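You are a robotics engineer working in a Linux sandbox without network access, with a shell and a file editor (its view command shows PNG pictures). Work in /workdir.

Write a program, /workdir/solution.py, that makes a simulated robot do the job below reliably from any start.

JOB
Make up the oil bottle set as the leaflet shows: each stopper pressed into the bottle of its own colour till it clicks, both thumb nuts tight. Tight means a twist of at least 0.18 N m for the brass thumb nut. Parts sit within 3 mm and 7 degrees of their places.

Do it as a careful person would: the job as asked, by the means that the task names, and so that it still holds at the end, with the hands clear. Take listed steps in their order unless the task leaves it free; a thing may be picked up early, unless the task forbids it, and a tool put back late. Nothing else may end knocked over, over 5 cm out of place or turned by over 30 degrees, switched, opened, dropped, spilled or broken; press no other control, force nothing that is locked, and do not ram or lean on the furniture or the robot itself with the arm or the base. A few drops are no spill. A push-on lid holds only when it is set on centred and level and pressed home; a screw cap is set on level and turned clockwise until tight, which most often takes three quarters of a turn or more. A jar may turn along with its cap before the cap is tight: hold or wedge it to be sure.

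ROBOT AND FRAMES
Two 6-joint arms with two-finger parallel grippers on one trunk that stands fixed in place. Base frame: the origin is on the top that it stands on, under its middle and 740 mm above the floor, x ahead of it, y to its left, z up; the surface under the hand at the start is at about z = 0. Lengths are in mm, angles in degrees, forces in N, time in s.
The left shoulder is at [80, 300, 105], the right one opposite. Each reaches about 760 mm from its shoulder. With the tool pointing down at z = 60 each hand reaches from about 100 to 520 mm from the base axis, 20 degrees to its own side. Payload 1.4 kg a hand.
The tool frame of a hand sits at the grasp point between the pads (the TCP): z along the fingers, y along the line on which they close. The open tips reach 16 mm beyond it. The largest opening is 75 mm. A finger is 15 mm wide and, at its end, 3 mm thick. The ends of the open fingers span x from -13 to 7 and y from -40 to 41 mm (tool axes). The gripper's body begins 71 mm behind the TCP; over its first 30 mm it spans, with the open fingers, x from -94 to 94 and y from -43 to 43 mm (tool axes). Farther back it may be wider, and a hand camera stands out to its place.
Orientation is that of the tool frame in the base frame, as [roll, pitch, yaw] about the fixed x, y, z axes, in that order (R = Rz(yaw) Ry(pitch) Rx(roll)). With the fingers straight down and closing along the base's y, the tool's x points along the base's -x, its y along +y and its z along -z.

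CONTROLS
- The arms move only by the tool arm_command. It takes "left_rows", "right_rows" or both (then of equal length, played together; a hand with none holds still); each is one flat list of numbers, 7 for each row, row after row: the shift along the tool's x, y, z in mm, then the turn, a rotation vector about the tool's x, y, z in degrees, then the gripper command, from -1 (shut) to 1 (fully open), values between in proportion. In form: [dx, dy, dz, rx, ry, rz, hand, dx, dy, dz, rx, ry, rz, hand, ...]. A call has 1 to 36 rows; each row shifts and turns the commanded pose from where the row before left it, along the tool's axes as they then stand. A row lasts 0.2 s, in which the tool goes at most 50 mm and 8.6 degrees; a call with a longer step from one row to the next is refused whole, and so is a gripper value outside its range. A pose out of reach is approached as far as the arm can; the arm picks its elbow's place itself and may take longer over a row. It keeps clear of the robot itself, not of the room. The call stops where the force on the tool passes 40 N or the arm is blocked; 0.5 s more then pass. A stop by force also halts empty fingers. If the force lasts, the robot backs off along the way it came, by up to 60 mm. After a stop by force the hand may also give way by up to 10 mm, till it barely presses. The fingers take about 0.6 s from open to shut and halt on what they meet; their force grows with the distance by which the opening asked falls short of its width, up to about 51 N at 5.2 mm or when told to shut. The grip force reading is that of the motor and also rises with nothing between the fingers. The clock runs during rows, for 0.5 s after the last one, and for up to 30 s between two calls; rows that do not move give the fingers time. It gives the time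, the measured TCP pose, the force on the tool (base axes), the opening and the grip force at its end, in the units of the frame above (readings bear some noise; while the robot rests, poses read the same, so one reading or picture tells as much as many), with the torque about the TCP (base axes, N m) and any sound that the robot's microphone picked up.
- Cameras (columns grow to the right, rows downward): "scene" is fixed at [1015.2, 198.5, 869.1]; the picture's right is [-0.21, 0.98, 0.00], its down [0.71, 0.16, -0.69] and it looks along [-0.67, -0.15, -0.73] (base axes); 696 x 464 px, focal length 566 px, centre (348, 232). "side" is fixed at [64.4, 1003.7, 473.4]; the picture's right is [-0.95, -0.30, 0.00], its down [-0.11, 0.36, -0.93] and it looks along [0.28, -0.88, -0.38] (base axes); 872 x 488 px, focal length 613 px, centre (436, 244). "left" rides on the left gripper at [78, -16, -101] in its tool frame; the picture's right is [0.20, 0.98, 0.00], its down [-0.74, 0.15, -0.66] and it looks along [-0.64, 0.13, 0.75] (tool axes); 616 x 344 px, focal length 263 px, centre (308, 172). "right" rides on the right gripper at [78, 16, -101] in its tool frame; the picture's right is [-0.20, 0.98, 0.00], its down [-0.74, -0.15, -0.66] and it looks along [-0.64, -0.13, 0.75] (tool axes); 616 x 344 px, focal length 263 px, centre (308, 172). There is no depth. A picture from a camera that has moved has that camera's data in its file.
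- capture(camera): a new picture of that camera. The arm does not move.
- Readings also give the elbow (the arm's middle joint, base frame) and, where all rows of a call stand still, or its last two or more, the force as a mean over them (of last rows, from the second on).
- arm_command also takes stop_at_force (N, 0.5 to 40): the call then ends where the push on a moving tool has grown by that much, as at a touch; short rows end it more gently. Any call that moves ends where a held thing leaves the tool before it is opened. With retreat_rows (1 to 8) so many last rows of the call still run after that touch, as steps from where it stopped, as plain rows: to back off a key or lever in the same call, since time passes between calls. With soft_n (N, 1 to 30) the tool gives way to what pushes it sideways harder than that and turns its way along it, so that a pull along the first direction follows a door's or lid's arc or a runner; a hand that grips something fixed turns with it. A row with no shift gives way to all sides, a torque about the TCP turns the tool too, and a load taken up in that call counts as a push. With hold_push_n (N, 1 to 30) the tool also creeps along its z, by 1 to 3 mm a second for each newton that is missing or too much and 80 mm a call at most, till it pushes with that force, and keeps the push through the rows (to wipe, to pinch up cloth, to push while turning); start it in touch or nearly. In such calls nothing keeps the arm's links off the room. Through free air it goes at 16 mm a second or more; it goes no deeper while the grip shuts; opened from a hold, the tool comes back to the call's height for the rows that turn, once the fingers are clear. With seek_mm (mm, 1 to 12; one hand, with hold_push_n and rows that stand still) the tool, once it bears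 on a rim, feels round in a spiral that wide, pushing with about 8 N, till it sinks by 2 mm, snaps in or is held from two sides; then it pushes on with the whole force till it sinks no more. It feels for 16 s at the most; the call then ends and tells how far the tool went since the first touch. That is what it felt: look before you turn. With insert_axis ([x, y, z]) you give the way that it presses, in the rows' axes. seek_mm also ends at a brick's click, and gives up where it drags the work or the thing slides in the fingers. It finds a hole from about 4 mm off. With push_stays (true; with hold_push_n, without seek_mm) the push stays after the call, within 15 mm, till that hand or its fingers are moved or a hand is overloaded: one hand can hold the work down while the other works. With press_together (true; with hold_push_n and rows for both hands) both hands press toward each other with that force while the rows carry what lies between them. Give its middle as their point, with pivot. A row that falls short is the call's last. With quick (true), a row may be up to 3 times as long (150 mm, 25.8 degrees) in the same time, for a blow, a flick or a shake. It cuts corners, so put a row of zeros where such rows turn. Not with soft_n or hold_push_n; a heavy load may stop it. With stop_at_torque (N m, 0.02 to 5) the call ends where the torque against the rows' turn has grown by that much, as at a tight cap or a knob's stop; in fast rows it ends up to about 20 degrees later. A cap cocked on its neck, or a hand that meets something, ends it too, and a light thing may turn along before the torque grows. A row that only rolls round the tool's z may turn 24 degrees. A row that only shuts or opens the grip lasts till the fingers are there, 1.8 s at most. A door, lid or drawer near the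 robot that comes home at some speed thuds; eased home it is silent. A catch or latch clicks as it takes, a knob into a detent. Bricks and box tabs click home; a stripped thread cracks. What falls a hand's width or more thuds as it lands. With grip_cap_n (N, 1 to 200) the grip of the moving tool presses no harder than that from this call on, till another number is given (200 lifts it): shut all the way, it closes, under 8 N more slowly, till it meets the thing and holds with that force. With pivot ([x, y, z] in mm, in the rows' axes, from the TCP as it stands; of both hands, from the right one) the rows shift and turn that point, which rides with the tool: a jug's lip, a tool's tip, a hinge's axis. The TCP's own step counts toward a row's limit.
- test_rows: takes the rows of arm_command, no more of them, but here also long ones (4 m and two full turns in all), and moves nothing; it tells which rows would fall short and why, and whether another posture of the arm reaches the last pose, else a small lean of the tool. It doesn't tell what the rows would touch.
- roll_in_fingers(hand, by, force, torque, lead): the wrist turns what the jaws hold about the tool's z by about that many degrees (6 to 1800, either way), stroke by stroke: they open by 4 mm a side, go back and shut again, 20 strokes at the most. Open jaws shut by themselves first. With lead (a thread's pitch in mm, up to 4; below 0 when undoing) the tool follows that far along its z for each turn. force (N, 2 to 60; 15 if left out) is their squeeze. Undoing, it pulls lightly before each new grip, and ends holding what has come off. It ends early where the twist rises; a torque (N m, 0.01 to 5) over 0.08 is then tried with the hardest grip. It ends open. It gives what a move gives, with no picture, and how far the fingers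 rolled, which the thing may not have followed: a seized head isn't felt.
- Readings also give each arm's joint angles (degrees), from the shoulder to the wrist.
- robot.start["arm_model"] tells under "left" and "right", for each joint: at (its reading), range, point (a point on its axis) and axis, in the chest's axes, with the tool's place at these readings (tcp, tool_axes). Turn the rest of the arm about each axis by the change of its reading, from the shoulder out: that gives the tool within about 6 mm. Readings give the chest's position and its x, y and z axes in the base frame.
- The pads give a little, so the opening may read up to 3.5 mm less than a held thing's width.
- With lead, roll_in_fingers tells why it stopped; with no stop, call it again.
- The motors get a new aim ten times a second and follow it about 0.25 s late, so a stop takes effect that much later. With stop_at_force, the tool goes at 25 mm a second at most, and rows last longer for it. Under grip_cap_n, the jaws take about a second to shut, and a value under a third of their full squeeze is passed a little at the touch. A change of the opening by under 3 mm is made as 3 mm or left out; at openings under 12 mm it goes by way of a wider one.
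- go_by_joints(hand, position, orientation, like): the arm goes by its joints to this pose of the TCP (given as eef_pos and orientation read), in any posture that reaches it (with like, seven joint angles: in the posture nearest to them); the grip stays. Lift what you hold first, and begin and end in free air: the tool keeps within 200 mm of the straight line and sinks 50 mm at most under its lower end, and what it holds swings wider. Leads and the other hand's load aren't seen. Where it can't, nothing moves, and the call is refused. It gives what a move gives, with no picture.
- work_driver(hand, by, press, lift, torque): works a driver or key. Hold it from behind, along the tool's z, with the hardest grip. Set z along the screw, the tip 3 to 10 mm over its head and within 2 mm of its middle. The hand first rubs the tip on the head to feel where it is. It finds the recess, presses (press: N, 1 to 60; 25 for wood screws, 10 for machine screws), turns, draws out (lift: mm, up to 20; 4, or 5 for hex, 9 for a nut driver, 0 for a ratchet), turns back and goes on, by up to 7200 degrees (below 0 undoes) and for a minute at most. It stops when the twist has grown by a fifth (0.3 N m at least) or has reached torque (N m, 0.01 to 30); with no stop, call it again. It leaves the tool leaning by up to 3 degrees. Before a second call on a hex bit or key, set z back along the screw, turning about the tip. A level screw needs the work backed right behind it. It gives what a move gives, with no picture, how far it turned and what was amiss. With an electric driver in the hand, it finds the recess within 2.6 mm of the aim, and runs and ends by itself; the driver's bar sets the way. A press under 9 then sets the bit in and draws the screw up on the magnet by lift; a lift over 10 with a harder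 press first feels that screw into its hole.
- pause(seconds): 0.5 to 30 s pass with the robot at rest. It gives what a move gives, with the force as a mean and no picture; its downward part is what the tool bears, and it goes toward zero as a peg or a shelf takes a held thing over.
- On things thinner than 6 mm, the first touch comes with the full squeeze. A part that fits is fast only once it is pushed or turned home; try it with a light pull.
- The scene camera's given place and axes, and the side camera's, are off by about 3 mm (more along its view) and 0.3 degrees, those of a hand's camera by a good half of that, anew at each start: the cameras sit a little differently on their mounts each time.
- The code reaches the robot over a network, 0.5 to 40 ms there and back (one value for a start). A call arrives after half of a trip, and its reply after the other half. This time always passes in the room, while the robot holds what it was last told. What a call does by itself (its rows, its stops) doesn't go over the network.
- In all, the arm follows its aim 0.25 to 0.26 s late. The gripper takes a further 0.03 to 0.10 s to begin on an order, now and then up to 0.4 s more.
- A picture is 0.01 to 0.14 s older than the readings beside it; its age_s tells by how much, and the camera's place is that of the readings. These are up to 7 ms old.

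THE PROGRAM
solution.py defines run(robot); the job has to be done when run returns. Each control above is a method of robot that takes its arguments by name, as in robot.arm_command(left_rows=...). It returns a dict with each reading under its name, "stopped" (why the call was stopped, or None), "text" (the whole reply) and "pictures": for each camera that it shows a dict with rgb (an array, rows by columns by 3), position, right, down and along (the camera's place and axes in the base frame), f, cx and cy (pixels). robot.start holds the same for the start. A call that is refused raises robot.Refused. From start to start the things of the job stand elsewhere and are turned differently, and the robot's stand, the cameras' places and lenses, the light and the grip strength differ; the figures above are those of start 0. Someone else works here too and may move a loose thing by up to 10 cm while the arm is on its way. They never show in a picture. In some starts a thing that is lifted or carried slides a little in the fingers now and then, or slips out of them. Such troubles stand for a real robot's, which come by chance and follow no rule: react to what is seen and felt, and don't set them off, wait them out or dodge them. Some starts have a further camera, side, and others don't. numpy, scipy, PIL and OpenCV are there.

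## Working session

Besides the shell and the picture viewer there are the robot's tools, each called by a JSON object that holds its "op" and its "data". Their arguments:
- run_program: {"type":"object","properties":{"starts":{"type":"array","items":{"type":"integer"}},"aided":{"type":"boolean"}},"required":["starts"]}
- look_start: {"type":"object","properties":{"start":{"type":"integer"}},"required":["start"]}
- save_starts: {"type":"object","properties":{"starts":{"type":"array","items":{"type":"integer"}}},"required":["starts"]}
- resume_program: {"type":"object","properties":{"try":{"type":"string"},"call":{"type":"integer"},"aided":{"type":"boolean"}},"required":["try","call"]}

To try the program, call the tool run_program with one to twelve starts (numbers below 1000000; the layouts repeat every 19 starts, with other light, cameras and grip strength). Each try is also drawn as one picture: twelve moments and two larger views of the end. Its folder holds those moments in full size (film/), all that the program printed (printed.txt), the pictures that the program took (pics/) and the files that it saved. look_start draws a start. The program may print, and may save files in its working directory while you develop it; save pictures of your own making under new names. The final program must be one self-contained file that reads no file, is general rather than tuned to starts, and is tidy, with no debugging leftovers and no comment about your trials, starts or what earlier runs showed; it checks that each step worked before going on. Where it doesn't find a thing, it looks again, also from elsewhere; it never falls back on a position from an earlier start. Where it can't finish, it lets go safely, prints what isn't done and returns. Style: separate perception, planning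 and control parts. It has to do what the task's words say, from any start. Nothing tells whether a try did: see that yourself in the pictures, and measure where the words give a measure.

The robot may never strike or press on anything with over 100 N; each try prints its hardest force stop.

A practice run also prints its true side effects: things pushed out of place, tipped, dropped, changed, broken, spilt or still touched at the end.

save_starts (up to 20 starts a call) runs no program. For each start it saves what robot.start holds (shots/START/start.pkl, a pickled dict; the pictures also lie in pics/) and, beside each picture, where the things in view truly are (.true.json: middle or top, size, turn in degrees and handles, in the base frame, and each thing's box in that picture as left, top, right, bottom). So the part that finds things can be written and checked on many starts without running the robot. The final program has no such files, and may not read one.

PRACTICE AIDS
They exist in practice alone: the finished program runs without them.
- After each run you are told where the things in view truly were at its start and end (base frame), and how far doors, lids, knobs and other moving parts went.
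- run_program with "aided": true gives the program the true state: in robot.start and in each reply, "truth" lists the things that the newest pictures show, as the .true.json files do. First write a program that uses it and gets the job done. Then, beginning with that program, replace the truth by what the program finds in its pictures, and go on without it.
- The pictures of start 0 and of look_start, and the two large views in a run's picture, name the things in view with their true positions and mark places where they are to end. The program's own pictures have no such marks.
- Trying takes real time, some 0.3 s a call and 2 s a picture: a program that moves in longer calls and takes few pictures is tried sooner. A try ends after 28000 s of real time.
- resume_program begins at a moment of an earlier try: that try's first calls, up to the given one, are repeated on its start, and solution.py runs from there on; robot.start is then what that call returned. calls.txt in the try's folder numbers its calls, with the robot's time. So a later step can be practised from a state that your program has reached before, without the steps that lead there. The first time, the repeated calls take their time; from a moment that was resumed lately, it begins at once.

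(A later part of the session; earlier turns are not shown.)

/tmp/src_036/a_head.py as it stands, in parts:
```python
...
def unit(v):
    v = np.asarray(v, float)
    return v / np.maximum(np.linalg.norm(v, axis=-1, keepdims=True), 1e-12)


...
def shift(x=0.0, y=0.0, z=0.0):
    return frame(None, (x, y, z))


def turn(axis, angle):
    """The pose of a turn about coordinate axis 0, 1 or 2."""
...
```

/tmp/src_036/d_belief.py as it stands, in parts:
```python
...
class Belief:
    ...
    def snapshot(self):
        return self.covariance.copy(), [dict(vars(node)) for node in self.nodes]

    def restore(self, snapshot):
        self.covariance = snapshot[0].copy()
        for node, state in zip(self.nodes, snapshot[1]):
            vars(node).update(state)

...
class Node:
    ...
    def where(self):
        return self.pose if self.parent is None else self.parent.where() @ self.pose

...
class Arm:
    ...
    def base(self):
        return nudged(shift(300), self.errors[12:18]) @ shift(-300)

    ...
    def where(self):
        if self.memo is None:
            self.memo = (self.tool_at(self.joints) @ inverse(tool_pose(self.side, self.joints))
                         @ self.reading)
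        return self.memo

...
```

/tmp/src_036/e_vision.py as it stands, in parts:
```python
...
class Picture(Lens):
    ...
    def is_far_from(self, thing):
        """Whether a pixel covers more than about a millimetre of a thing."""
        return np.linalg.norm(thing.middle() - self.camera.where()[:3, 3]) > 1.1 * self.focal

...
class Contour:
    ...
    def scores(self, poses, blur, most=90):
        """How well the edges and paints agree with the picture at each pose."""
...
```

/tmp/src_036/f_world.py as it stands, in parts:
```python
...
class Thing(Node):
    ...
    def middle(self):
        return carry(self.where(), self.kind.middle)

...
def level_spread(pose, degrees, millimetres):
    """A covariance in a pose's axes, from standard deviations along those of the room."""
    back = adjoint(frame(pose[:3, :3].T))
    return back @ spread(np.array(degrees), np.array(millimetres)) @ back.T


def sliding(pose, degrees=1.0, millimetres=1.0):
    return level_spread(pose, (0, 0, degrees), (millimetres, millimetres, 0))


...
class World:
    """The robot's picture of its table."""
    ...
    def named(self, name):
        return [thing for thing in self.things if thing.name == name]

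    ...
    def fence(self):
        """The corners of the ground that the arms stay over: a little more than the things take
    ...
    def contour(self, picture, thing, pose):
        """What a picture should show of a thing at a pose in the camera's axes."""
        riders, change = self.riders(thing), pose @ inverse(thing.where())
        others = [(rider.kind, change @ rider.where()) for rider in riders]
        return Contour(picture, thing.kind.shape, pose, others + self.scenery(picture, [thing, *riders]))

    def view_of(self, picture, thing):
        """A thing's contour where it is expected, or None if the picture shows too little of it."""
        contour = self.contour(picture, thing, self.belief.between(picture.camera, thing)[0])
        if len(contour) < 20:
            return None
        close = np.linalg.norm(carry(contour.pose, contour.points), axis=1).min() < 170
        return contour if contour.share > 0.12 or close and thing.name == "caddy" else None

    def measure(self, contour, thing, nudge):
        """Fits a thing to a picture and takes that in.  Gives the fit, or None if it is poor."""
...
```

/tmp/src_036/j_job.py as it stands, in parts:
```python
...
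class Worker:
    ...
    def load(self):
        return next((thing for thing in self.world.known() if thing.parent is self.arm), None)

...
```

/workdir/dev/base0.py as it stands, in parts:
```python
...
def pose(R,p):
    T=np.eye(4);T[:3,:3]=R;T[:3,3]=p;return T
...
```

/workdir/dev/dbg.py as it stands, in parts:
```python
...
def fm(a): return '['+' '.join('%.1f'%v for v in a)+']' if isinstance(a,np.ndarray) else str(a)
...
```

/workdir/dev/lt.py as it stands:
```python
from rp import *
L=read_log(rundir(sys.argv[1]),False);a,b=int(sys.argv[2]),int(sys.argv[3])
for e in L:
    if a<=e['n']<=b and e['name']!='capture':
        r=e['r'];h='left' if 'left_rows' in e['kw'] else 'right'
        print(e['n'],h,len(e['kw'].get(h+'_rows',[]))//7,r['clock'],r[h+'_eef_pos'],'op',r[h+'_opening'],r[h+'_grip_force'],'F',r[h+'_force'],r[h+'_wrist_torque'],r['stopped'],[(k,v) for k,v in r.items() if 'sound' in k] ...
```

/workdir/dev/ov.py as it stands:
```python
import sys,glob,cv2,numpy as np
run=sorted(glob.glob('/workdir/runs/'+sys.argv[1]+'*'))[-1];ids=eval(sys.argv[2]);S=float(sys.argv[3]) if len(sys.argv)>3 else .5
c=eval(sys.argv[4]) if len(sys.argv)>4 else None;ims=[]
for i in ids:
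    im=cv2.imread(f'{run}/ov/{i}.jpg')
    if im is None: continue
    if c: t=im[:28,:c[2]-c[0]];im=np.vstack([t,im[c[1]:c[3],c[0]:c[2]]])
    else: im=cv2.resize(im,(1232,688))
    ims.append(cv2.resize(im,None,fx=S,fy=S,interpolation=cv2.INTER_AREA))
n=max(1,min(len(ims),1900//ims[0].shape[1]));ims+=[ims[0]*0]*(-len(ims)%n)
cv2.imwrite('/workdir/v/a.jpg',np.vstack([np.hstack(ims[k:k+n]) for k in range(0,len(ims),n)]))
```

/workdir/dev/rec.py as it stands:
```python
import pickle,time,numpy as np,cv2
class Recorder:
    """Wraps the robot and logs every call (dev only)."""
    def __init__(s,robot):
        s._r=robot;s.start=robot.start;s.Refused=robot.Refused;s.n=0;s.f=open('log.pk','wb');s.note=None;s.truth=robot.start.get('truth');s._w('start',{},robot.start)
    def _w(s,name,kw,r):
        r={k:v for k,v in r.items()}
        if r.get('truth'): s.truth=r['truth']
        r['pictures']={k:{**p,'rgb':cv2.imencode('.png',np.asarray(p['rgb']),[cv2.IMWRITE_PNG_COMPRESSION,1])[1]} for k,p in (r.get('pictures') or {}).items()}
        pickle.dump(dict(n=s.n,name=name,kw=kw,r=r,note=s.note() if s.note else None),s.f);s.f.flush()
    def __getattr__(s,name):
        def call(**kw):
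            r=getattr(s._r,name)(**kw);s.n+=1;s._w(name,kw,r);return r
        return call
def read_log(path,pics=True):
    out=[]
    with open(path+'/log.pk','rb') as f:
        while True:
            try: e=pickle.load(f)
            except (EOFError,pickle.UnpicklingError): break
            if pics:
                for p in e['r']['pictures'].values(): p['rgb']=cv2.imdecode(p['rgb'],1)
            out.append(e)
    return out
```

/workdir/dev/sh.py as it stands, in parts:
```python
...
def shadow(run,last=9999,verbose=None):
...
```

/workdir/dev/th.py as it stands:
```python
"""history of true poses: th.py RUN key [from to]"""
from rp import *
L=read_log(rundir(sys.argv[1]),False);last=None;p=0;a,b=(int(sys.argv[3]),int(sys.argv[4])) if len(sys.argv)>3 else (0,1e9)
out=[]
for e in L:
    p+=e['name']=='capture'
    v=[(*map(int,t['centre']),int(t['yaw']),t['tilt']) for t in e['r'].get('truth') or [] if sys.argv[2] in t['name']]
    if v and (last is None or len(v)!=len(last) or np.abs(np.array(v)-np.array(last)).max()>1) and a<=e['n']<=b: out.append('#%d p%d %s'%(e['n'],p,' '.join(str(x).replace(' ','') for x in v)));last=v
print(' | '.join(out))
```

View /workdir/v/a.jpg

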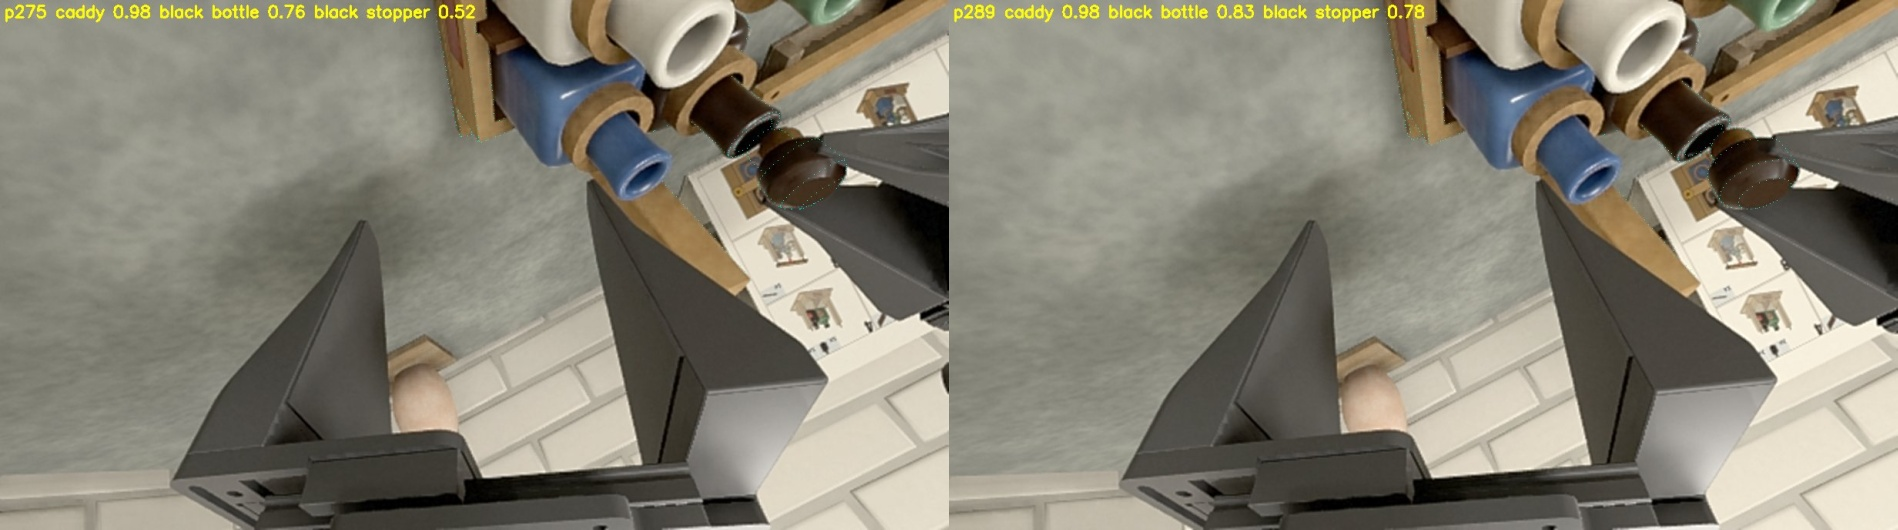

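```bash
cd /workdir && awk '{n=substr($2,2)+0} n>=455 && n<=690' runs/036_start30/say.txt | cut -c1-130 | grep -v "miss" | head -40; python dev/th.py 036_start30 "green stopper" 440 690 | cut -c1-1500
```

```text
729 #458 p221 == green stopper left 8.7 to green bottle [0.0 0.0 128.0] hold [-7.9 -59.6 -13.6 -5.5 1.5 10.1]
736 #464 p224 SETBACK the green stopper isn't where it was
751 #475 p230 == green stopper right 10.4 to green bottle [0.0 0.0 128.0] hold [-42.8 5.6 159.8 -2.1 0.6 13.7]
760 #481 p232 right hand out of reach, approached as far as the arm can: row 4 (row 4: the arm would meet the robot's body; short 
761 #484 p233 right hand out of reach, approached as far as the arm can: row 1 (row 1: the arm would meet the robot's body; short 
761 #485 p233 SETBACK the right hand doesn't get to the green stopper
783 #501 p240 == green stopper left 10.6 to green bottle [0.0 0.0 128.0] hold [-37.4 0.0 176.1 -1.5 0.0 13.9]
791 #511 p244 gripped green stopper opening 25.2
829 #536 p260   gate 16 0 height 18.7
848 #547 p266   gate 16 1 height 23.3
863 #557 p272   gate 16 2 height 25.4
881 #571 p282   gate 16 3 height 25.3
891 #575 p284   gate 16 4 height 25.4
904 #584 p290   gate 16 5 height 23.9
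912 #591 p294 SETBACK the green stopper has turned in the fingers
942 #603 p300   down -2.7
952 #610 p302 == green stopper left 9.0 to green bottle [0.0 0.0 128.0] hold [0.0 -42.0 0.0 -4.8 0.0 11.8]
960 #620 p306 gripped green stopper opening 25.8
995 #642 p320   gate 16 0 height 9.4
1000 #645 p322 SETBACK the green stopper has turned in the fingers
1036 #666 p335   gate 16 0 height 6.4
1040 #669 p337   down 3.3
1046 #670 p337   pressed 11 [] [209.9 -3.1 142.0] [-0.8 0.8 1.0]
1052 #671 p337   pressed 15 [] [210.2 -3.2 141.9] [0.1 0.0 0.4]
1058 #672 p337 heard: snap
1058 #672 p337   pressed 19 ['snap'] [209.7 -0.8 140.6] [-1.2 0.3 1.2]
1073 #681 p340 == blue stopper left 14.4 to blue bottle [0.0 0.0 128.0] hold [8.6 -65.6 13.3 -5.7 -1.5 9.5]
1081 #690 p343 gripped blue stopper opening 25.8
#440 p213 (191,154,13,103,93) | #511 p244 (191,151,13,112,92) | #512 p244 (191,153,57,113,92) | #514 p245 (216,80,244,-163,42) | #515 p245 (222,6,193,179,24) | #519 p248 (204,-13,171,174,24) | #525 p252 (202,-16,155,174,23) | #536 p260 (209,-17,148,174,21) | #537 p260 (206,-14,154,175,23) | #541 p262 (202,-14,154,174,24) | #544 p264 (199,-13,155,173,25) | #547 p266 (204,-14,154,172,23) | #548 p266 (199,-10,156,173,25) | #554 p270 (197,-11,156,173,26) | #557 p272 (204,-12,158,173,23) | #558 p272 (196,-8,156,174,26) | #561 p274 (195,-11,156,173,26) | #571 p282 (201,-12,157,171,23) | #572 p282 (197,-14,156,172,26) | #575 p284 (201,-19,158,170,23) | #576 p284 (199,-10,156,171,26) | #579 p286 (201,-11,157,171,26) | #584 p290 (206,-12,157,171,23) | #585 p290 (201,-10,158,171,25) | #586 p290 (196,-12,157,172,26) | #589 p292 (195,-15,158,172,26) | #592 p294 (195,-14,208,171,26) | #598 p298 (318,6,259,-117,79) | #599 p298 (459,-13,220,138,97) | #600 p298 (468,-20,63,155,94) | #602 p299 (469,-17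,13,153,93) | #605 p300 (470,-19,14,-88,93) | #620 p306 (471,-19,13,-85,93) | #621 p306 (470,-19,55,-82,93) | #625 p309 (107,61,259,89,46) | #626 p309 (143,11,175,89,46) | #628 p310 (205,-15,174,84,23) | #634 p314 (206,-17,158,85,22) | #640 p318 (206,-19,148,85,21) | #643 p320 (208,-22,148,85,19) | #646 p322 (208,-21,212,85,19) | #652 p326 (111,60,91,117,41) | #654 p327 (208,-18,178,131,2) | #660 p331 (209,-14,158,131,2) | #661 p331 (208,-16,158,131,2) | #664 p333 (207,-15,145,131,2) | #667 p335
```

```bash
cd /workdir && cat dev/sh.py; sed -n 1,95p src/e_vision.py; python - <<'E'
import glob,json
for f in sorted(glob.glob('/workdir/shots/*/pics/*scene*.true.json')):
    d=json.load(open(f)); d=d if isinstance(d,list) else d.get('things',d)
    for t in d:
        if 'stopper' in t['name'] and 'rack' not in t['name'] and t.get('tilt')!=93: print(f.split('/')[3],t['name'],t.get('tilt'),t.get('centre'))
E
```

```text
"""sh.py RUN... : passive replay of the perception events of runs with the present code; errors against the truth"""
from rp import *
import collections
World.look=dbg._look
MID={n:k.middle for n,k in KINDS.items()}
def true_of(truth,t):
    key=t.name.replace(' bottle',' oil bottle');c=[x for x in truth if key in x['name']]
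    if not c: return None
    x=min(c,key=lambda x:np.linalg.norm(x['centre']-t.middle()))
    return x if np.linalg.norm(x['centre']-t.middle())<22 else None
def err(truth,t):
    x=true_of(truth,t);return None if x is None else t.middle()-x['centre']
def events(run):
    if os.path.exists(rundir(run)+'/events.pk'): E=pickle.load(open(rundir(run)+'/events.pk','rb'))
    else:
        f=open(rundir(run)+'/events2.pk','rb');E=[]
        while True:
            try: E.append(pickle.load(f))
            except EOFError: break
    out=[]
    for e in E:
        if e[0]=='look' and isinstance(e[2],str):
            p=out[-1] if out else 'x'
            if p[0]=='look' and p[3]==e[3] and e[2] not in p[2] and e[1]==p[1]+len(p[2]) and e[3]: p[2].append(e[2]);continue
            e=('look',e[1],[e[2]],e[3],e[4])
        if e[0]=='recheck':
            p=out.pop();e=('recheck2',p[1],p[2][0],e[1],(p[4].get('extras',2),))
        out.append(e)
    return out
def shadow(run,last=9999,verbose=None):
    k=restore(run,'s');F=S['r'];w=k.world;lib.say=lambda *a:None;T=w.things;EV=events(run)
    def seat(s): return k.seats[s] if isinstance(s,int) else Seat(s[1],None,s[2])
    k.seats=seats_of(w)
    fits={};truth=None;rec=[]
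    for n,e in enumerate(EV):
        if e[0] in('read','look','inspect'): truth=F.L[e[1]]['r'].get('truth') or truth
        if e[0]=='read': w.read(F.L[e[1]]['r'])
        elif e[0]=='look':
            F.i=e[1]-1;F.n=F.i;r=w.look(e[2],*[T[i] for i in e[3]],**e[4]);fits=dict(zip(e[3],r))
            held=[t for t in w.known() if t.parent in w.arms.values()]
            sup=[T[i] for i in e[3] if T[i] not in held and T[i].name!='handle']
            if held and sup and held[0] in [T[i] for i in e[3]] and truth and np.linalg.norm((held[0].middle()-w['caddy'].middle())[:2])<100:
                a,b,c=err(truth,held[0]),err(truth,sup[-1]),err(truth,w['caddy'])
                if a is not None and b is not None and c is not None:
                    rec.append((w.pictures_taken,T.index(held[0]),held[0].name,a-b,a-c,b-c,e[2][0],[f and round(float(f.matched),2) for f in r],np.degrees(np.arccos(min(1,held[0].where()[2,2])))-true_of(truth,held[0])['tilt']))
                    if verbose and verbose[0]<=w.pictures_taken<=verbose[1]: print(rec[-1][0],e[2],held[0].name,'held',fm(a-c),'sup',fm(b-c),rec[-1][-2],'tilt %.0f/%d'%(np.degrees(np.arccos(min(1,held[0].where()[2,2]))),true_of(truth,held[0])['tilt']))
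            if w.pictures_taken>=last: break
        elif e[0]=='inspect': F.i=e[1]-1;w.inspect(e[2])
        elif e[0]=='recheck2': F.i=e[1]-1;w.recheck(e[2],T[e[3]],*e[4])
        elif e[0]=='judge': w.judge(T[e[1]],fits.get(e[1]))
        elif e[0]=='lose': w.lose(T[e[1]])
        elif e[0]=='grasp': w.note_grasp(w.arms[e[1]],T[e[2]],e[3])
        elif e[0]=='release': w.note_release(T[e[1]],seat(e[2]),e[3])
        elif e[0]=='inside': w.note_inside(T[e[1]],seat(e[2]))
        elif e[0]=='bump': w.note_bump(T[e[1]],seat(e[2]))
        elif e[0]=='touch': w.note_touch(w.arms[e[1]])
        elif e[0]=='turn': w.note_turn(T[e[1]],seat(e[2]),e[3])
    return k,rec
LAST={'035_start27':400,'033_start22':283,'034_start23':149,'033_start24':159,'034_start19':380,'034_start21':225,'034_start20':323}
def report(run):
    k,rec=shadow(run,LAST.get(run,9999));g=collections.OrderedDict()
    for r in rec:
        if r[6] in SIDES: g.setdefault((r[1],r[2]),[]).append(r)
    out=[];allv=[]
    for (i,n),v in g.items():
        E=np.array([x[3] for x in v[1:6] or v]);l=np.hypot(E[:,0],E[:,1]);allv.append((l.mean(),l.max(),np.abs(E[:,2]).mean()))
        out.append('%s %.1f/%.1f z%+.1f'%(''.join(x[:3] for x in n.split()),l.mean(),l.max(),E[:,2].mean())+(' t%+.0f'%np.mean([x[-1] for x in v[:6]]) if 'stopper' in n else ''))
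    return run,allv,out,[n.split()[-1] for i,n in g]
def job(a):
    lib.P.update(a[1]);return report(a[0])
if __name__=='__main__':
    import multiprocessing as mp
    runs=os.environ.get('RUNS','035_start21 035_start25 035_start26 035_start27').split();base=dict(getattr(lib,'P',{}));lib.P=getattr(lib,'P',{})
    for v in sys.argv[1:] or ['']:
        with mp.Pool(2) as p: R=p.map(job,[(r,{**base,**eval('dict(%s)'%v)}) for r in runs],1)
        A=np.vstack([r[1] for r in R]);N=np.array(sum([r[3] for r in R],[]))
        print(v,'=> mean %.2f max %.2f z %.2f worst'%tuple(A.mean(0)),np.sort(A[:,1])[-4:].round(1),' '.join('%s %.2f'%(n[:3],A[N==n,0].mean()) for n in sorted(set(N))),flush=True)
        if os.environ.get('V'):
            for r in R: print('  ',r[0][-2:],' '.join(x for x in r[2] if re.match(os.environ['V'],x)))
# ======================================================================
# Perception: fitting a shape to a picture
# ======================================================================
def ramp(value, zero, one):
    return np.clip((value - zero) / (one - zero), 0, 1)


def likeness(tones, paint):
    """How much tones (lightness, redness, blueness) look like a paint, from 0 to 1."""
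    light, red, blue = cv2.split(cv2.GaussianBlur(tones, (0, 0), 1) if paint == "white" else tones)
    colour, hue = cv2.cartToPolar(red, -blue, angleInDegrees=True)
    tests = {
        "oak": ((colour, 0.2, 0.31), (hue, 32, 42), (hue, 78, 69), (light, -2, -1.4)),
        "beech": ((colour, 0.08, 0.16), (colour + 0.15 * light, 0.45, 0.3), (hue, 30, 42),
                  (hue, 78, 68)),
        "brass": ((colour + 0.5 * light.clip(0), 0.3, 0.5), (hue, 61, 69), (hue, 115, 100)),
        "pale": ((colour, 0.07, 0.14), (colour + 0.3 * light, 0.4, 0.3), (hue, 38, 48),
                 (hue, 85, 72), (light, -1.0, -0.4)),
        "dark": ((colour, 0.16, 0.28), (hue, 12, 24), (hue, 60, 51), (light, -0.1, -0.45)),
        "green": ((red, -0.06, -0.14), (blue, 0.02, -0.05)),
        "blue": ((blue - red, 0.15, 0.3), (blue, 0.03, 0.12)),
        "black": ((light, -0.5, -1.1), (red, -0.02, 0.07), (blue, -0.5, -0.3)),
        "white": ((red, 0.015, 0.04), (colour, 0.26, 0.16), (light, -1.0, -0.5)),
    }[paint]
    return np.min([ramp(*test) for test in tests], 0)


class Lens:
    """How a camera sees points that are given in its axes."""

    def __init__(self, data, blockers):
        self.focal, self.centre = data["f"], np.array([data["cx"], data["cy"]]) - 0.5
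        self.size = np.array(np.shape(data["rgb"])[1::-1])
        self.blockers, self.balls = blockers, np.zeros((0, 4))

    def project(self, points):
        return points[..., :2] / np.maximum(points[..., 2:], 10) * self.focal + self.centre

    def rays(self, pixels):
        pixels = np.asarray(pixels, float)
        return np.concatenate([(pixels - self.centre) / self.focal, 0 * pixels[..., :1] + 1], -1)

    def shows(self, points):
        """Which points, in the camera's axes, lie in the picture and not behind the robot."""
        shown = (points[:, 2] > 25) & (np.abs(self.project(points) - self.size / 2)
                                       < self.size / 2 - 4).all(1)
        for solid in self.blockers:
            shown[shown] = ~solid.hides(points[shown], np.zeros(3), 2.0)
        sight = unit(points[shown])
        along = sight @ self.balls[:, :3].T
        hit = dot(self.balls[:, :3], self.balls[:, :3]) - along ** 2 < self.balls[:, 3] ** 2
        shown[shown] = ~(hit & (along > 0) & (along < dot(sight, points[shown])[:, None])).any(1)
        return shown


class Picture(Lens):
    """A camera's picture, prepared for finding edges and paints."""

    def __init__(self, data, camera, blockers):
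        super().__init__(data, blockers)
        self.camera, self.maps = camera, {}
        self.rgb = np.asarray(data["rgb"], np.float32)
        self.channels = self.rgb @ np.float32([[1 / 3, 0.7, -0.5], [1 / 3, 0, 1], [1 / 3, -0.7, -0.5]])

    def is_far_from(self, thing):
        """Whether a pixel covers more than about a millimetre of a thing."""
        return np.linalg.norm(thing.middle() - self.camera.where()[:3, 3]) > 1.1 * self.focal

    def tones(self):
        """Each pixel's lightness, redness and blueness against those of the table."""
        if "tones" not in self.maps:
            logs = np.log(cv2.GaussianBlur(self.rgb, (0, 0), 0.6) + 10)
            tones = logs @ np.float32([[1 / 3, 1, 0], [1 / 3, -1, -1], [1 / 3, 0, 1]])
            pixels = np.mgrid[0:self.size[0]:6, 0:self.size[1]:6].reshape(2, -1).T
            pose = self.camera.where()
            rays = self.rays(pixels) @ pose[:3, :3].T
            ground = pose[:3, 3] - rays * pose[2, 3] / np.minimum(rays[:, 2:], -1e-3)
            bare = (np.abs(ground[:, :2] - (270, 50)) < (380, 650)).all(1)
            bare[bare] = self.shows(carry(inverse(pose), ground[bare]))
            self.maps["tones"] = tones - self.camera.table_tone(
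                tones[pixels[bare, 1], pixels[bare, 0]])
        return self.maps["tones"]

    def paint(self, name):
        """How much each pixel looks like a paint, from 0 to 1."""
        if name not in self.maps:
            self.maps[name] = likeness(self.tones(), name)
        return self.maps[name]

    def flow(self):
        """The edges' strength (up to 1) and direction, as twice their angle."""
        if "flow" not in self.maps:
            smooth = cv2.GaussianBlur(self.channels, (0, 0), 0.7)
            gx, gy = (cv2.Sobel(smooth, cv2.CV_32F, *way, scale=1 / 8) for way in ((1, 0), (0, 1)))
            xx, yy, xy = (cv2.transform(a * b, np.ones((1, 3))) for a, b in ((gx, gx), (gy, gy), (gx, gy)))
3 green stopper 69 [593.0, 32.0, 12.0]
```

```bash
cd /workdir && cat > dev/r69.py <<'E'
from sh import *
for c in COLOURS: KINDS[c+' stopper'].rests=KINDS[c+' stopper'].rests[:1]
R93,R69=shift(z=13.3)@turn(1,93*RAD),shift(z=12.4)@turn(1,69*RAD)
OUT=[]
_f=World.follow
def follow(s,pictures,thing,nudges=(0,3)):
    r=_f(s,pictures,thing,nudges)
    if 'stopper' in thing.name and thing.parent is None and not S.get('in'):
        for p in pictures:
            if p.camera.parent and not p.is_far_from(thing) and s.view_of(p,thing):
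                b=s.belief.snapshot();v=s.view_of(p,thing);res=[]
                W=thing.where();ax=W[:3,2];base=shift(*W[:2,3])@turn(2,np.arctan2(ax[1],ax[0]))
                for R in (R93,R69):
                    g=base@R
                    thing.put(None,g,sliding(g,8,4)+level_spread(g,.5,.3),thing.freedom,thing.leeway)
                    f=s.measure(s.view_of(p,thing) or v,thing,3)
                    res+=[f.matched,f.contour.scores(f.pose[None],1)[0]] if f else [0,0]
                    s.belief.restore(b)
                sight=unit(p.camera.where()[:3,3]-thing.middle())
                OUT.append((s.pictures_taken,thing.name,sight@ax,sight[2],v.share,*res))
    return r
World.follow=follow
def one(run):
    OUT.clear()
    try: shadow(run)
    except Exception as e: print(run,repr(e))
    return [(run[-2:],)+o for o in OUT]
if __name__=='__main__':
    import multiprocessing as mp
    with mp.Pool(2) as p: R=sum(p.map(one,'036_start28 036_start29 036_start30 035_start21 035_start25 035_start26'.split(),1),[])
    pickle.dump(R,open('/tmp/r69.pk','wb'))
    A=np.array([r[3:] for r in R]);print(len(A))
    for lo,hi in ((-1,-.6),(-.6,-.3),(-.3,.3),(.3,.6),(.6,.8),(.8,1)):
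        m=(A[:,0]>lo)&(A[:,0]<=hi)&(A[:,3]>0)
        if m.any(): print(lo,hi,m.sum(),'dmatch',np.percentile(A[m,3]-A[m,5],[0,10,50,90]).round(2),'dscore',np.percentile(A[m,4]-A[m,6],[0,10,50,90]).round(2),'m93',np.percentile(A[m,3],[0,10,50]).round(2))
E
time python dev/r69.py 2>&1 | tail -12
```

```text
213
-1 -0.6 1 dmatch [0.11 0.11 0.11 0.11] dscore [0.15 0.15 0.15 0.15] m93 [0.71 0.71 0.71]
-0.6 -0.3 17 dmatch [-0.11 -0.09 -0.    0.14] dscore [-0.11 -0.05  0.09  0.21] m93 [0.6  0.68 0.76]
-0.3 0.3 84 dmatch [-0.24 -0.12  0.01  0.24] dscore [-0.31 -0.04  0.07  0.34] m93 [0.55 0.65 0.76]
0.3 0.6 20 dmatch [-0.1   0.17  0.29  0.9 ] dscore [0.01 0.27 0.44 1.39] m93 [0.82 0.83 0.89]
0.6 0.8 27 dmatch [-0.01  0.02  0.13  0.3 ] dscore [-0.14 -0.1   0.05  0.45] m93 [0.82 0.85 0.9 ]
0.8 1 41 dmatch [-0.18  0.02  0.17  0.34] dscore [-0.25 -0.16  0.03  0.19] m93 [0.52 0.68 0.84]
real	3m3.312s
user	5m43.971s
sys	0m2.401s
```

```bash
cd /workdir && awk '{n=substr($2,2)+0} n>=775 && n<=850' runs/036_start28/say.txt | cut -c1-150 | head -20; python dev/th.py 036_start28 "white stopper" 770 850 | cut -c1-600; echo; awk '{n=substr($2,2)+0} n>=425 && n<=470' runs/036_start29/say.txt | cut -c1-150 | head; python dev/lt.py 036_start29 428 440 | cut -c1-160;  python dev/th.py 036_start29 "caddy" | cut -c1-900; python dev/ov.py 036_start28 "[374,375,376,377,383,384,385,390,391]" .5
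```

```text
1186 #782 p370 gripped white stopper opening 25.7
1201 #788 p372    miss [0.3 0.3 1.3 -42.7 2.7 -4.0] F [-0.7 4.6 -2.1]
1204 #790 p373    miss [0.1 0.1 0.5 -0.9 1.4 1.2] F [-0.1 -1.6 0.6]
1204 #790 p373   down 0.9
1225 #804 p377 SETBACK no way found to take the next part to its place
1259 #823 p385 SETBACK the white stopper isn't where it was
1274 #833 p391 search ['white stopper']
1280 #837 p393 == white stopper right 8.5 to white bottle [0.0 0.0 128.0] hold [-81.7 0.0 160.4 -4.3 0.0 12.3]
1287 #845 p396 gripped white stopper opening 25.7
#770 p365 (468,400,14,110,93) | #783 p370 (470,400,60,113,92) | #785 p371 (457,48,194,122,80) | #786 p371 (267,-174,122,-168,94) | #787 p371 (270,-178,56,-108,92) | #789 p372 (268,-174,13,-103,92) | #792 p373 (267,-174,14,-109,93) | #846 p396 (266,-173,56,-106,93) | #848 p397 (243,-53,188,-74,19)

1127 #427 p218    miss [0.3 0.4 0.3 -0.9 -0.7 4.5] F [-1.0 0.6 0.5]
1127 #427 p218   down -1.5
1139 #435 p220 SETBACK the right arm was held up on its way
1156 #447 p227 SETBACK the collar isn't where it was
1172 #459 p234 == collar right 19.0 to None [310.0 -20.0 0.0] hold [11.8 28.4 -43.9 2.2 -2.2 14.9]
1179 #468 p237 gripped collar opening 37.4
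428 right 4 948.1 [91.2, -99.7, 130.6] op 37.5 55.6 F [0.9, 0.0, -1.2] [-0.02, 0.04, 0.02] None [] 
429 right 4 949.6 [91.2, -99.7, 130.9] op 47.5 0.1 F [-0.2, 0.4, 0.6] [-0.02, 0.0, 0.05] None [] 
430 right 11 952.4 [92.3, -99.9, 173.2] op 47.5 0.0 F [-0.8, -0.9, -0.5] [0.04, 0.0, -0.02] None [] 
433 left 31 959.4 [254.5, 371.1, 412.0] op 74.7 0.0 F [-1.0, 1.2, 0.1] [0.0, 0.0, -0.03] None [] 
434 right 36 967.7 [514.1, -128.1, 300.6] op 75.0 0.1 F [-5.3, -3.2, -6.4] [-0.03, -0.05, 0.05] None [] 
435 right 21 972.5 [687.5, -319.9, 149.8] op 75.0 0.1 F [-3.8, 0.6, 8.2] [-0.32, -0.03, -0.06] None [] 
438 right 25 978.3 [255.5, -370.8, 413.2] op 75.0 0.2 F [0.6, -0.7, 1.0] [-0.01, 0.0, 0.03] None [] 
#0 p0 (212,-52,105,-73,0) | #25 p10 (216,-50,149,-73,1) | #51 p35 (137,-78,139,-90,1) | #53 p36 (138,-78,106,-90,1)
```

View /workdir/v/a.jpg

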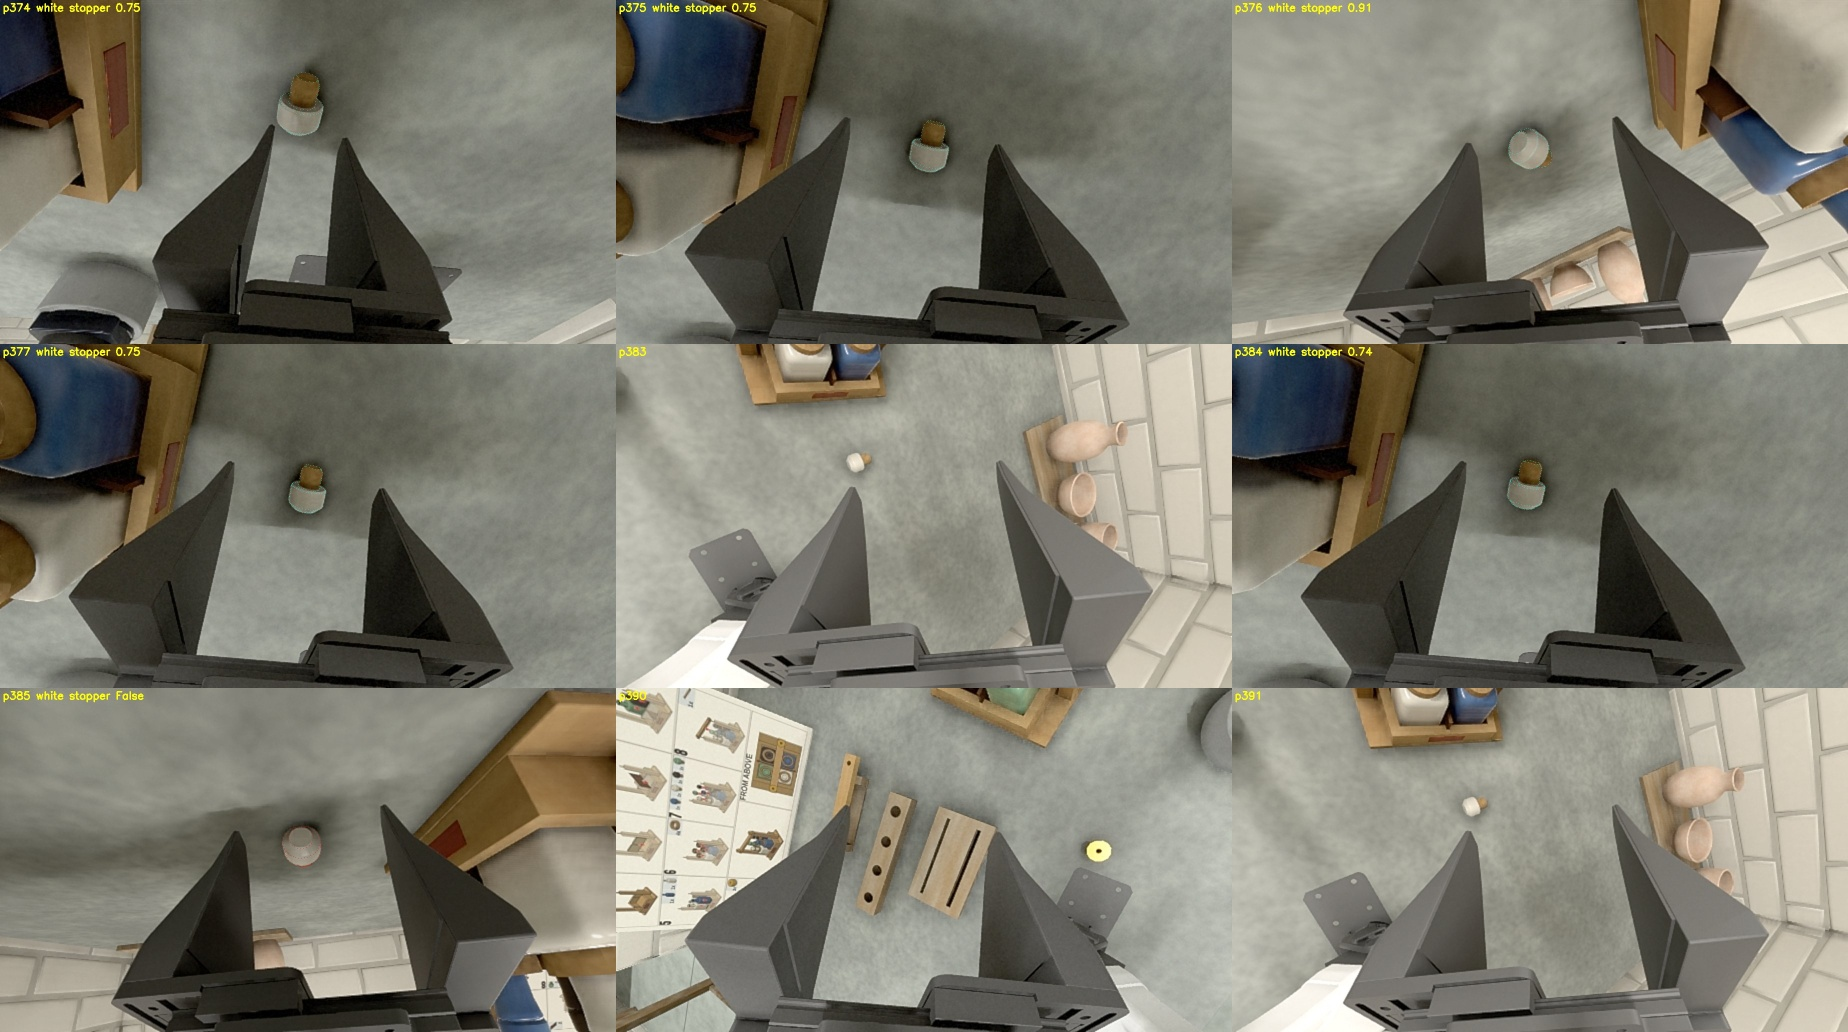

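```bash
cd /workdir && python - <<'E'
import sys;sys.path.insert(0,'dev')
from rp import *
for st in ('s','7','8','9'):
    k=restore('036_start29',st);print(st,[(fm(t.middle()),t.found,t.credit) for t in k.world.named('collar') if t.parent is None],k.world.fence())
E
python dev/ov.py 036_start29 "[4,6,221,222,226,227]" .5
```

```text
s [('[424.3 -314.6 5.5]', True, 3.0), ('[225.2 -260.4 5.5]', True, 2.0), ('[106.2 -413.1 5.5]', True, 1.0), ('[695.2 -337.6 5.5]', True, 0.8)] ((-220, np.float64(-685.5939786313296)), (np.float64(765.2425539290724), 750))
7 [('[424.6 -314.4 5.5]', True, 3), ('[105.8 -413.2 5.5]', True, 3), ('[695.4 -336.6 5.5]', True, 3)] ((-220, np.float64(-634.123451510391)), (np.float64(765.3849550744238), 750))
8 [('[105.7 -413.2 5.5]', True, 3), ('[695.4 -336.6 5.5]', True, 3)] ((-220, np.float64(-634.1132537703681)), (np.float64(765.3730005921484), 750))
9 [('[695.4 -336.6 5.5]', True, 3)] ((-220, np.float64(-595.8172339086195)), (np.float64(765.3677913375444), 750))
```

View /workdir/v/a.jpg

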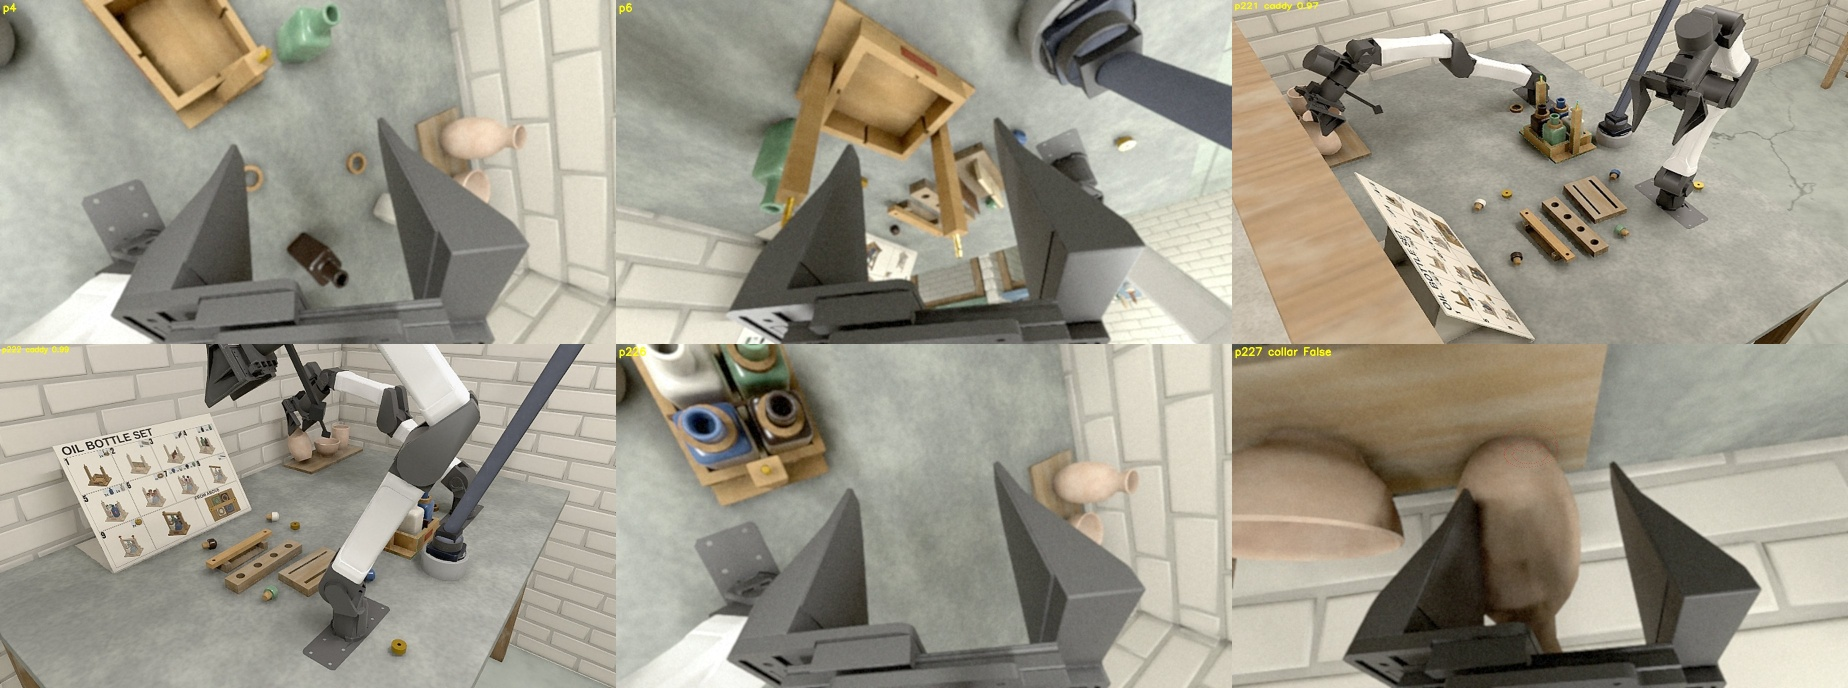

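```bash
cd /workdir && awk '{n=substr($2,2)+0} n>=36 && n<=125' runs/036_start28/say.txt | cut -c1-130 | head -32; python dev/th.py 036_start28 "pale" 30 125 | cut -c1-1300; python dev/th.py 036_start28 "caddy" | cut -c1-900
```

```text
156 #39 p16 == pale divider left 6.9 to caddy [0.0 0.0 9.0] hold [0.0 5.0 0.0 -48.5 0.0 56.1]
162 #48 p19 gripped pale divider opening 5.1
185 #59 p25    miss [-0.6 1.2 -0.9 -1.0 -7.1 56.4] F [-1.2 -0.6 -0.9]
189 #63 p27    miss [0.2 0.4 0.4 0.6 0.6 39.7] F [-0.8 1.1 0.2]
191 #66 p29    miss [0.0 0.1 -0.1 0.5 -0.3 38.5] F [0.5 -1.2 0.3]
194 #67 p29   gate 36 0 height 37.3
197 #71 p31    miss [0.1 0.5 0.3 -0.8 0.2 41.0] F [0.0 -0.9 0.7]
200 #74 p33    miss [0.1 -0.1 0.2 0.0 0.1 41.1] F [-1.5 1.6 -1.2]
202 #75 p33   gate 36 1 height 36.8
206 #79 p35    miss [0.2 -0.1 0.5 1.1 0.7 41.0] F [-1.1 1.4 -0.8]
209 #82 p37    miss [-0.1 0.2 0.3 0.2 0.8 40.9] F [0.5 0.2 -0.1]
212 #85 p39    miss [-0.1 -0.1 0.4 0.8 0.5 41.4] F [2.2 -2.4 0.5]
215 #86 p39   gate 36 2 height 36.7
220 #90 p41    miss [-0.1 0.3 0.2 0.7 0.2 41.6] F [0.9 -2.0 0.7]
223 #93 p43    miss [-0.1 -0.1 0.3 0.6 0.6 41.5] F [-0.3 0.8 -0.4]
226 #96 p45    miss [0.1 -0.2 0.2 0.1 0.3 40.2] F [0.3 -0.2 -0.3]
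229 #97 p45   gate 36 3 height 36.5
233 #101 p47    miss [0.1 0.2 0.1 -0.9 1.2 39.2] F [0.5 0.5 -1.4]
237 #104 p49    miss [-0.1 -0.1 0.3 -0.4 1.0 40.6] F [-0.7 0.4 -0.8]
240 #107 p51    miss [-0.0 0.0 -0.0 -0.5 1.1 40.8] F [0.0 0.0 -1.1]
242 #108 p51   gate 36 4 height 36.6
246 #112 p53    miss [0.2 0.0 0.1 -0.7 7.0 39.7] F [0.3 0.1 0.2]
249 #115 p55    miss [0.3 0.3 -0.3 -1.4 0.2 39.2] F [-1.6 1.7 -0.4]
252 #118 p57    miss [0.1 -0.0 -0.3 0.2 -0.3 41.1] F [0.3 -0.5 0.3]
255 #119 p57   gate 36 5 height 35.6
259 #123 p59    miss [-0.4 -0.1 -0.0 2.0 -2.8 40.9] F [-0.8 0.5 -0.4]
#30 p12 (231,265,34,-90,0) | #49 p19 (231,265,73,-90,0) | #51 p20 (271,39,229,24,30) | #52 p20 (255,-19,258,42,35) | #54 p21 (273,-7,93,-10,2) | #60 p25 (275,0,76,-9,1) | #67 p29 (275,0,74,-9,1) | #68 p29 (274,0,81,-9,1) | #69 p29 (274,0,78,-9,1) | #75 p33 (274,1,74,-9,1) | #76 p33 (274,0,78,-9,0) | #86 p39 (274,-2,75,-10,1) | #87 p39 (274,-1,80,-10,0) | #88 p39 (276,-1,79,-11,0) | #94 p43 (275,-2,77,-11,0) | #97 p45 (273,-1,75,-11,1) | #98 p45 (274,-2,79,-11,0) | #99 p45 (272,-2,76,-12,0) | #102 p47 (272,-3,78,-11,0) | #108 p51 (272,-4,75,-12,1) | #109 p51 (272,-4,79,-12,0) | #110 p51 (275,-6,78,-11,0) | #113 p53 (274,-13,77,-11,0) | #116 p55 (275,-13,79,-11,0) | #119 p57 (275,-12,74,-10,1) | #120 p57 (275,-12,79,-10,0) | #121 p57 (275,-7,79,-11,0) | #124 p59 (273,-4,79,-11,0)
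#0 p0 (284,49,105,43,0) | #28 p11 (288,43,147,43,2) | #30 p12 (275,-5,147,-9,2) | #32 p13 (275,-8,106,-10,1) | #35 p14 (274,-10,105,-10,0) | #966 p457 (275,-13,105,-8,0) | #974 p458 (275,-15,105,-7,0) | #1007 p463 (275,-17,105,-7,0)
```

```bash
cd /workdir && python dev/ov.py 036_start28 "[20,21,22,23,24,25,28,29,52]" .5
```

```text
(no output)
```

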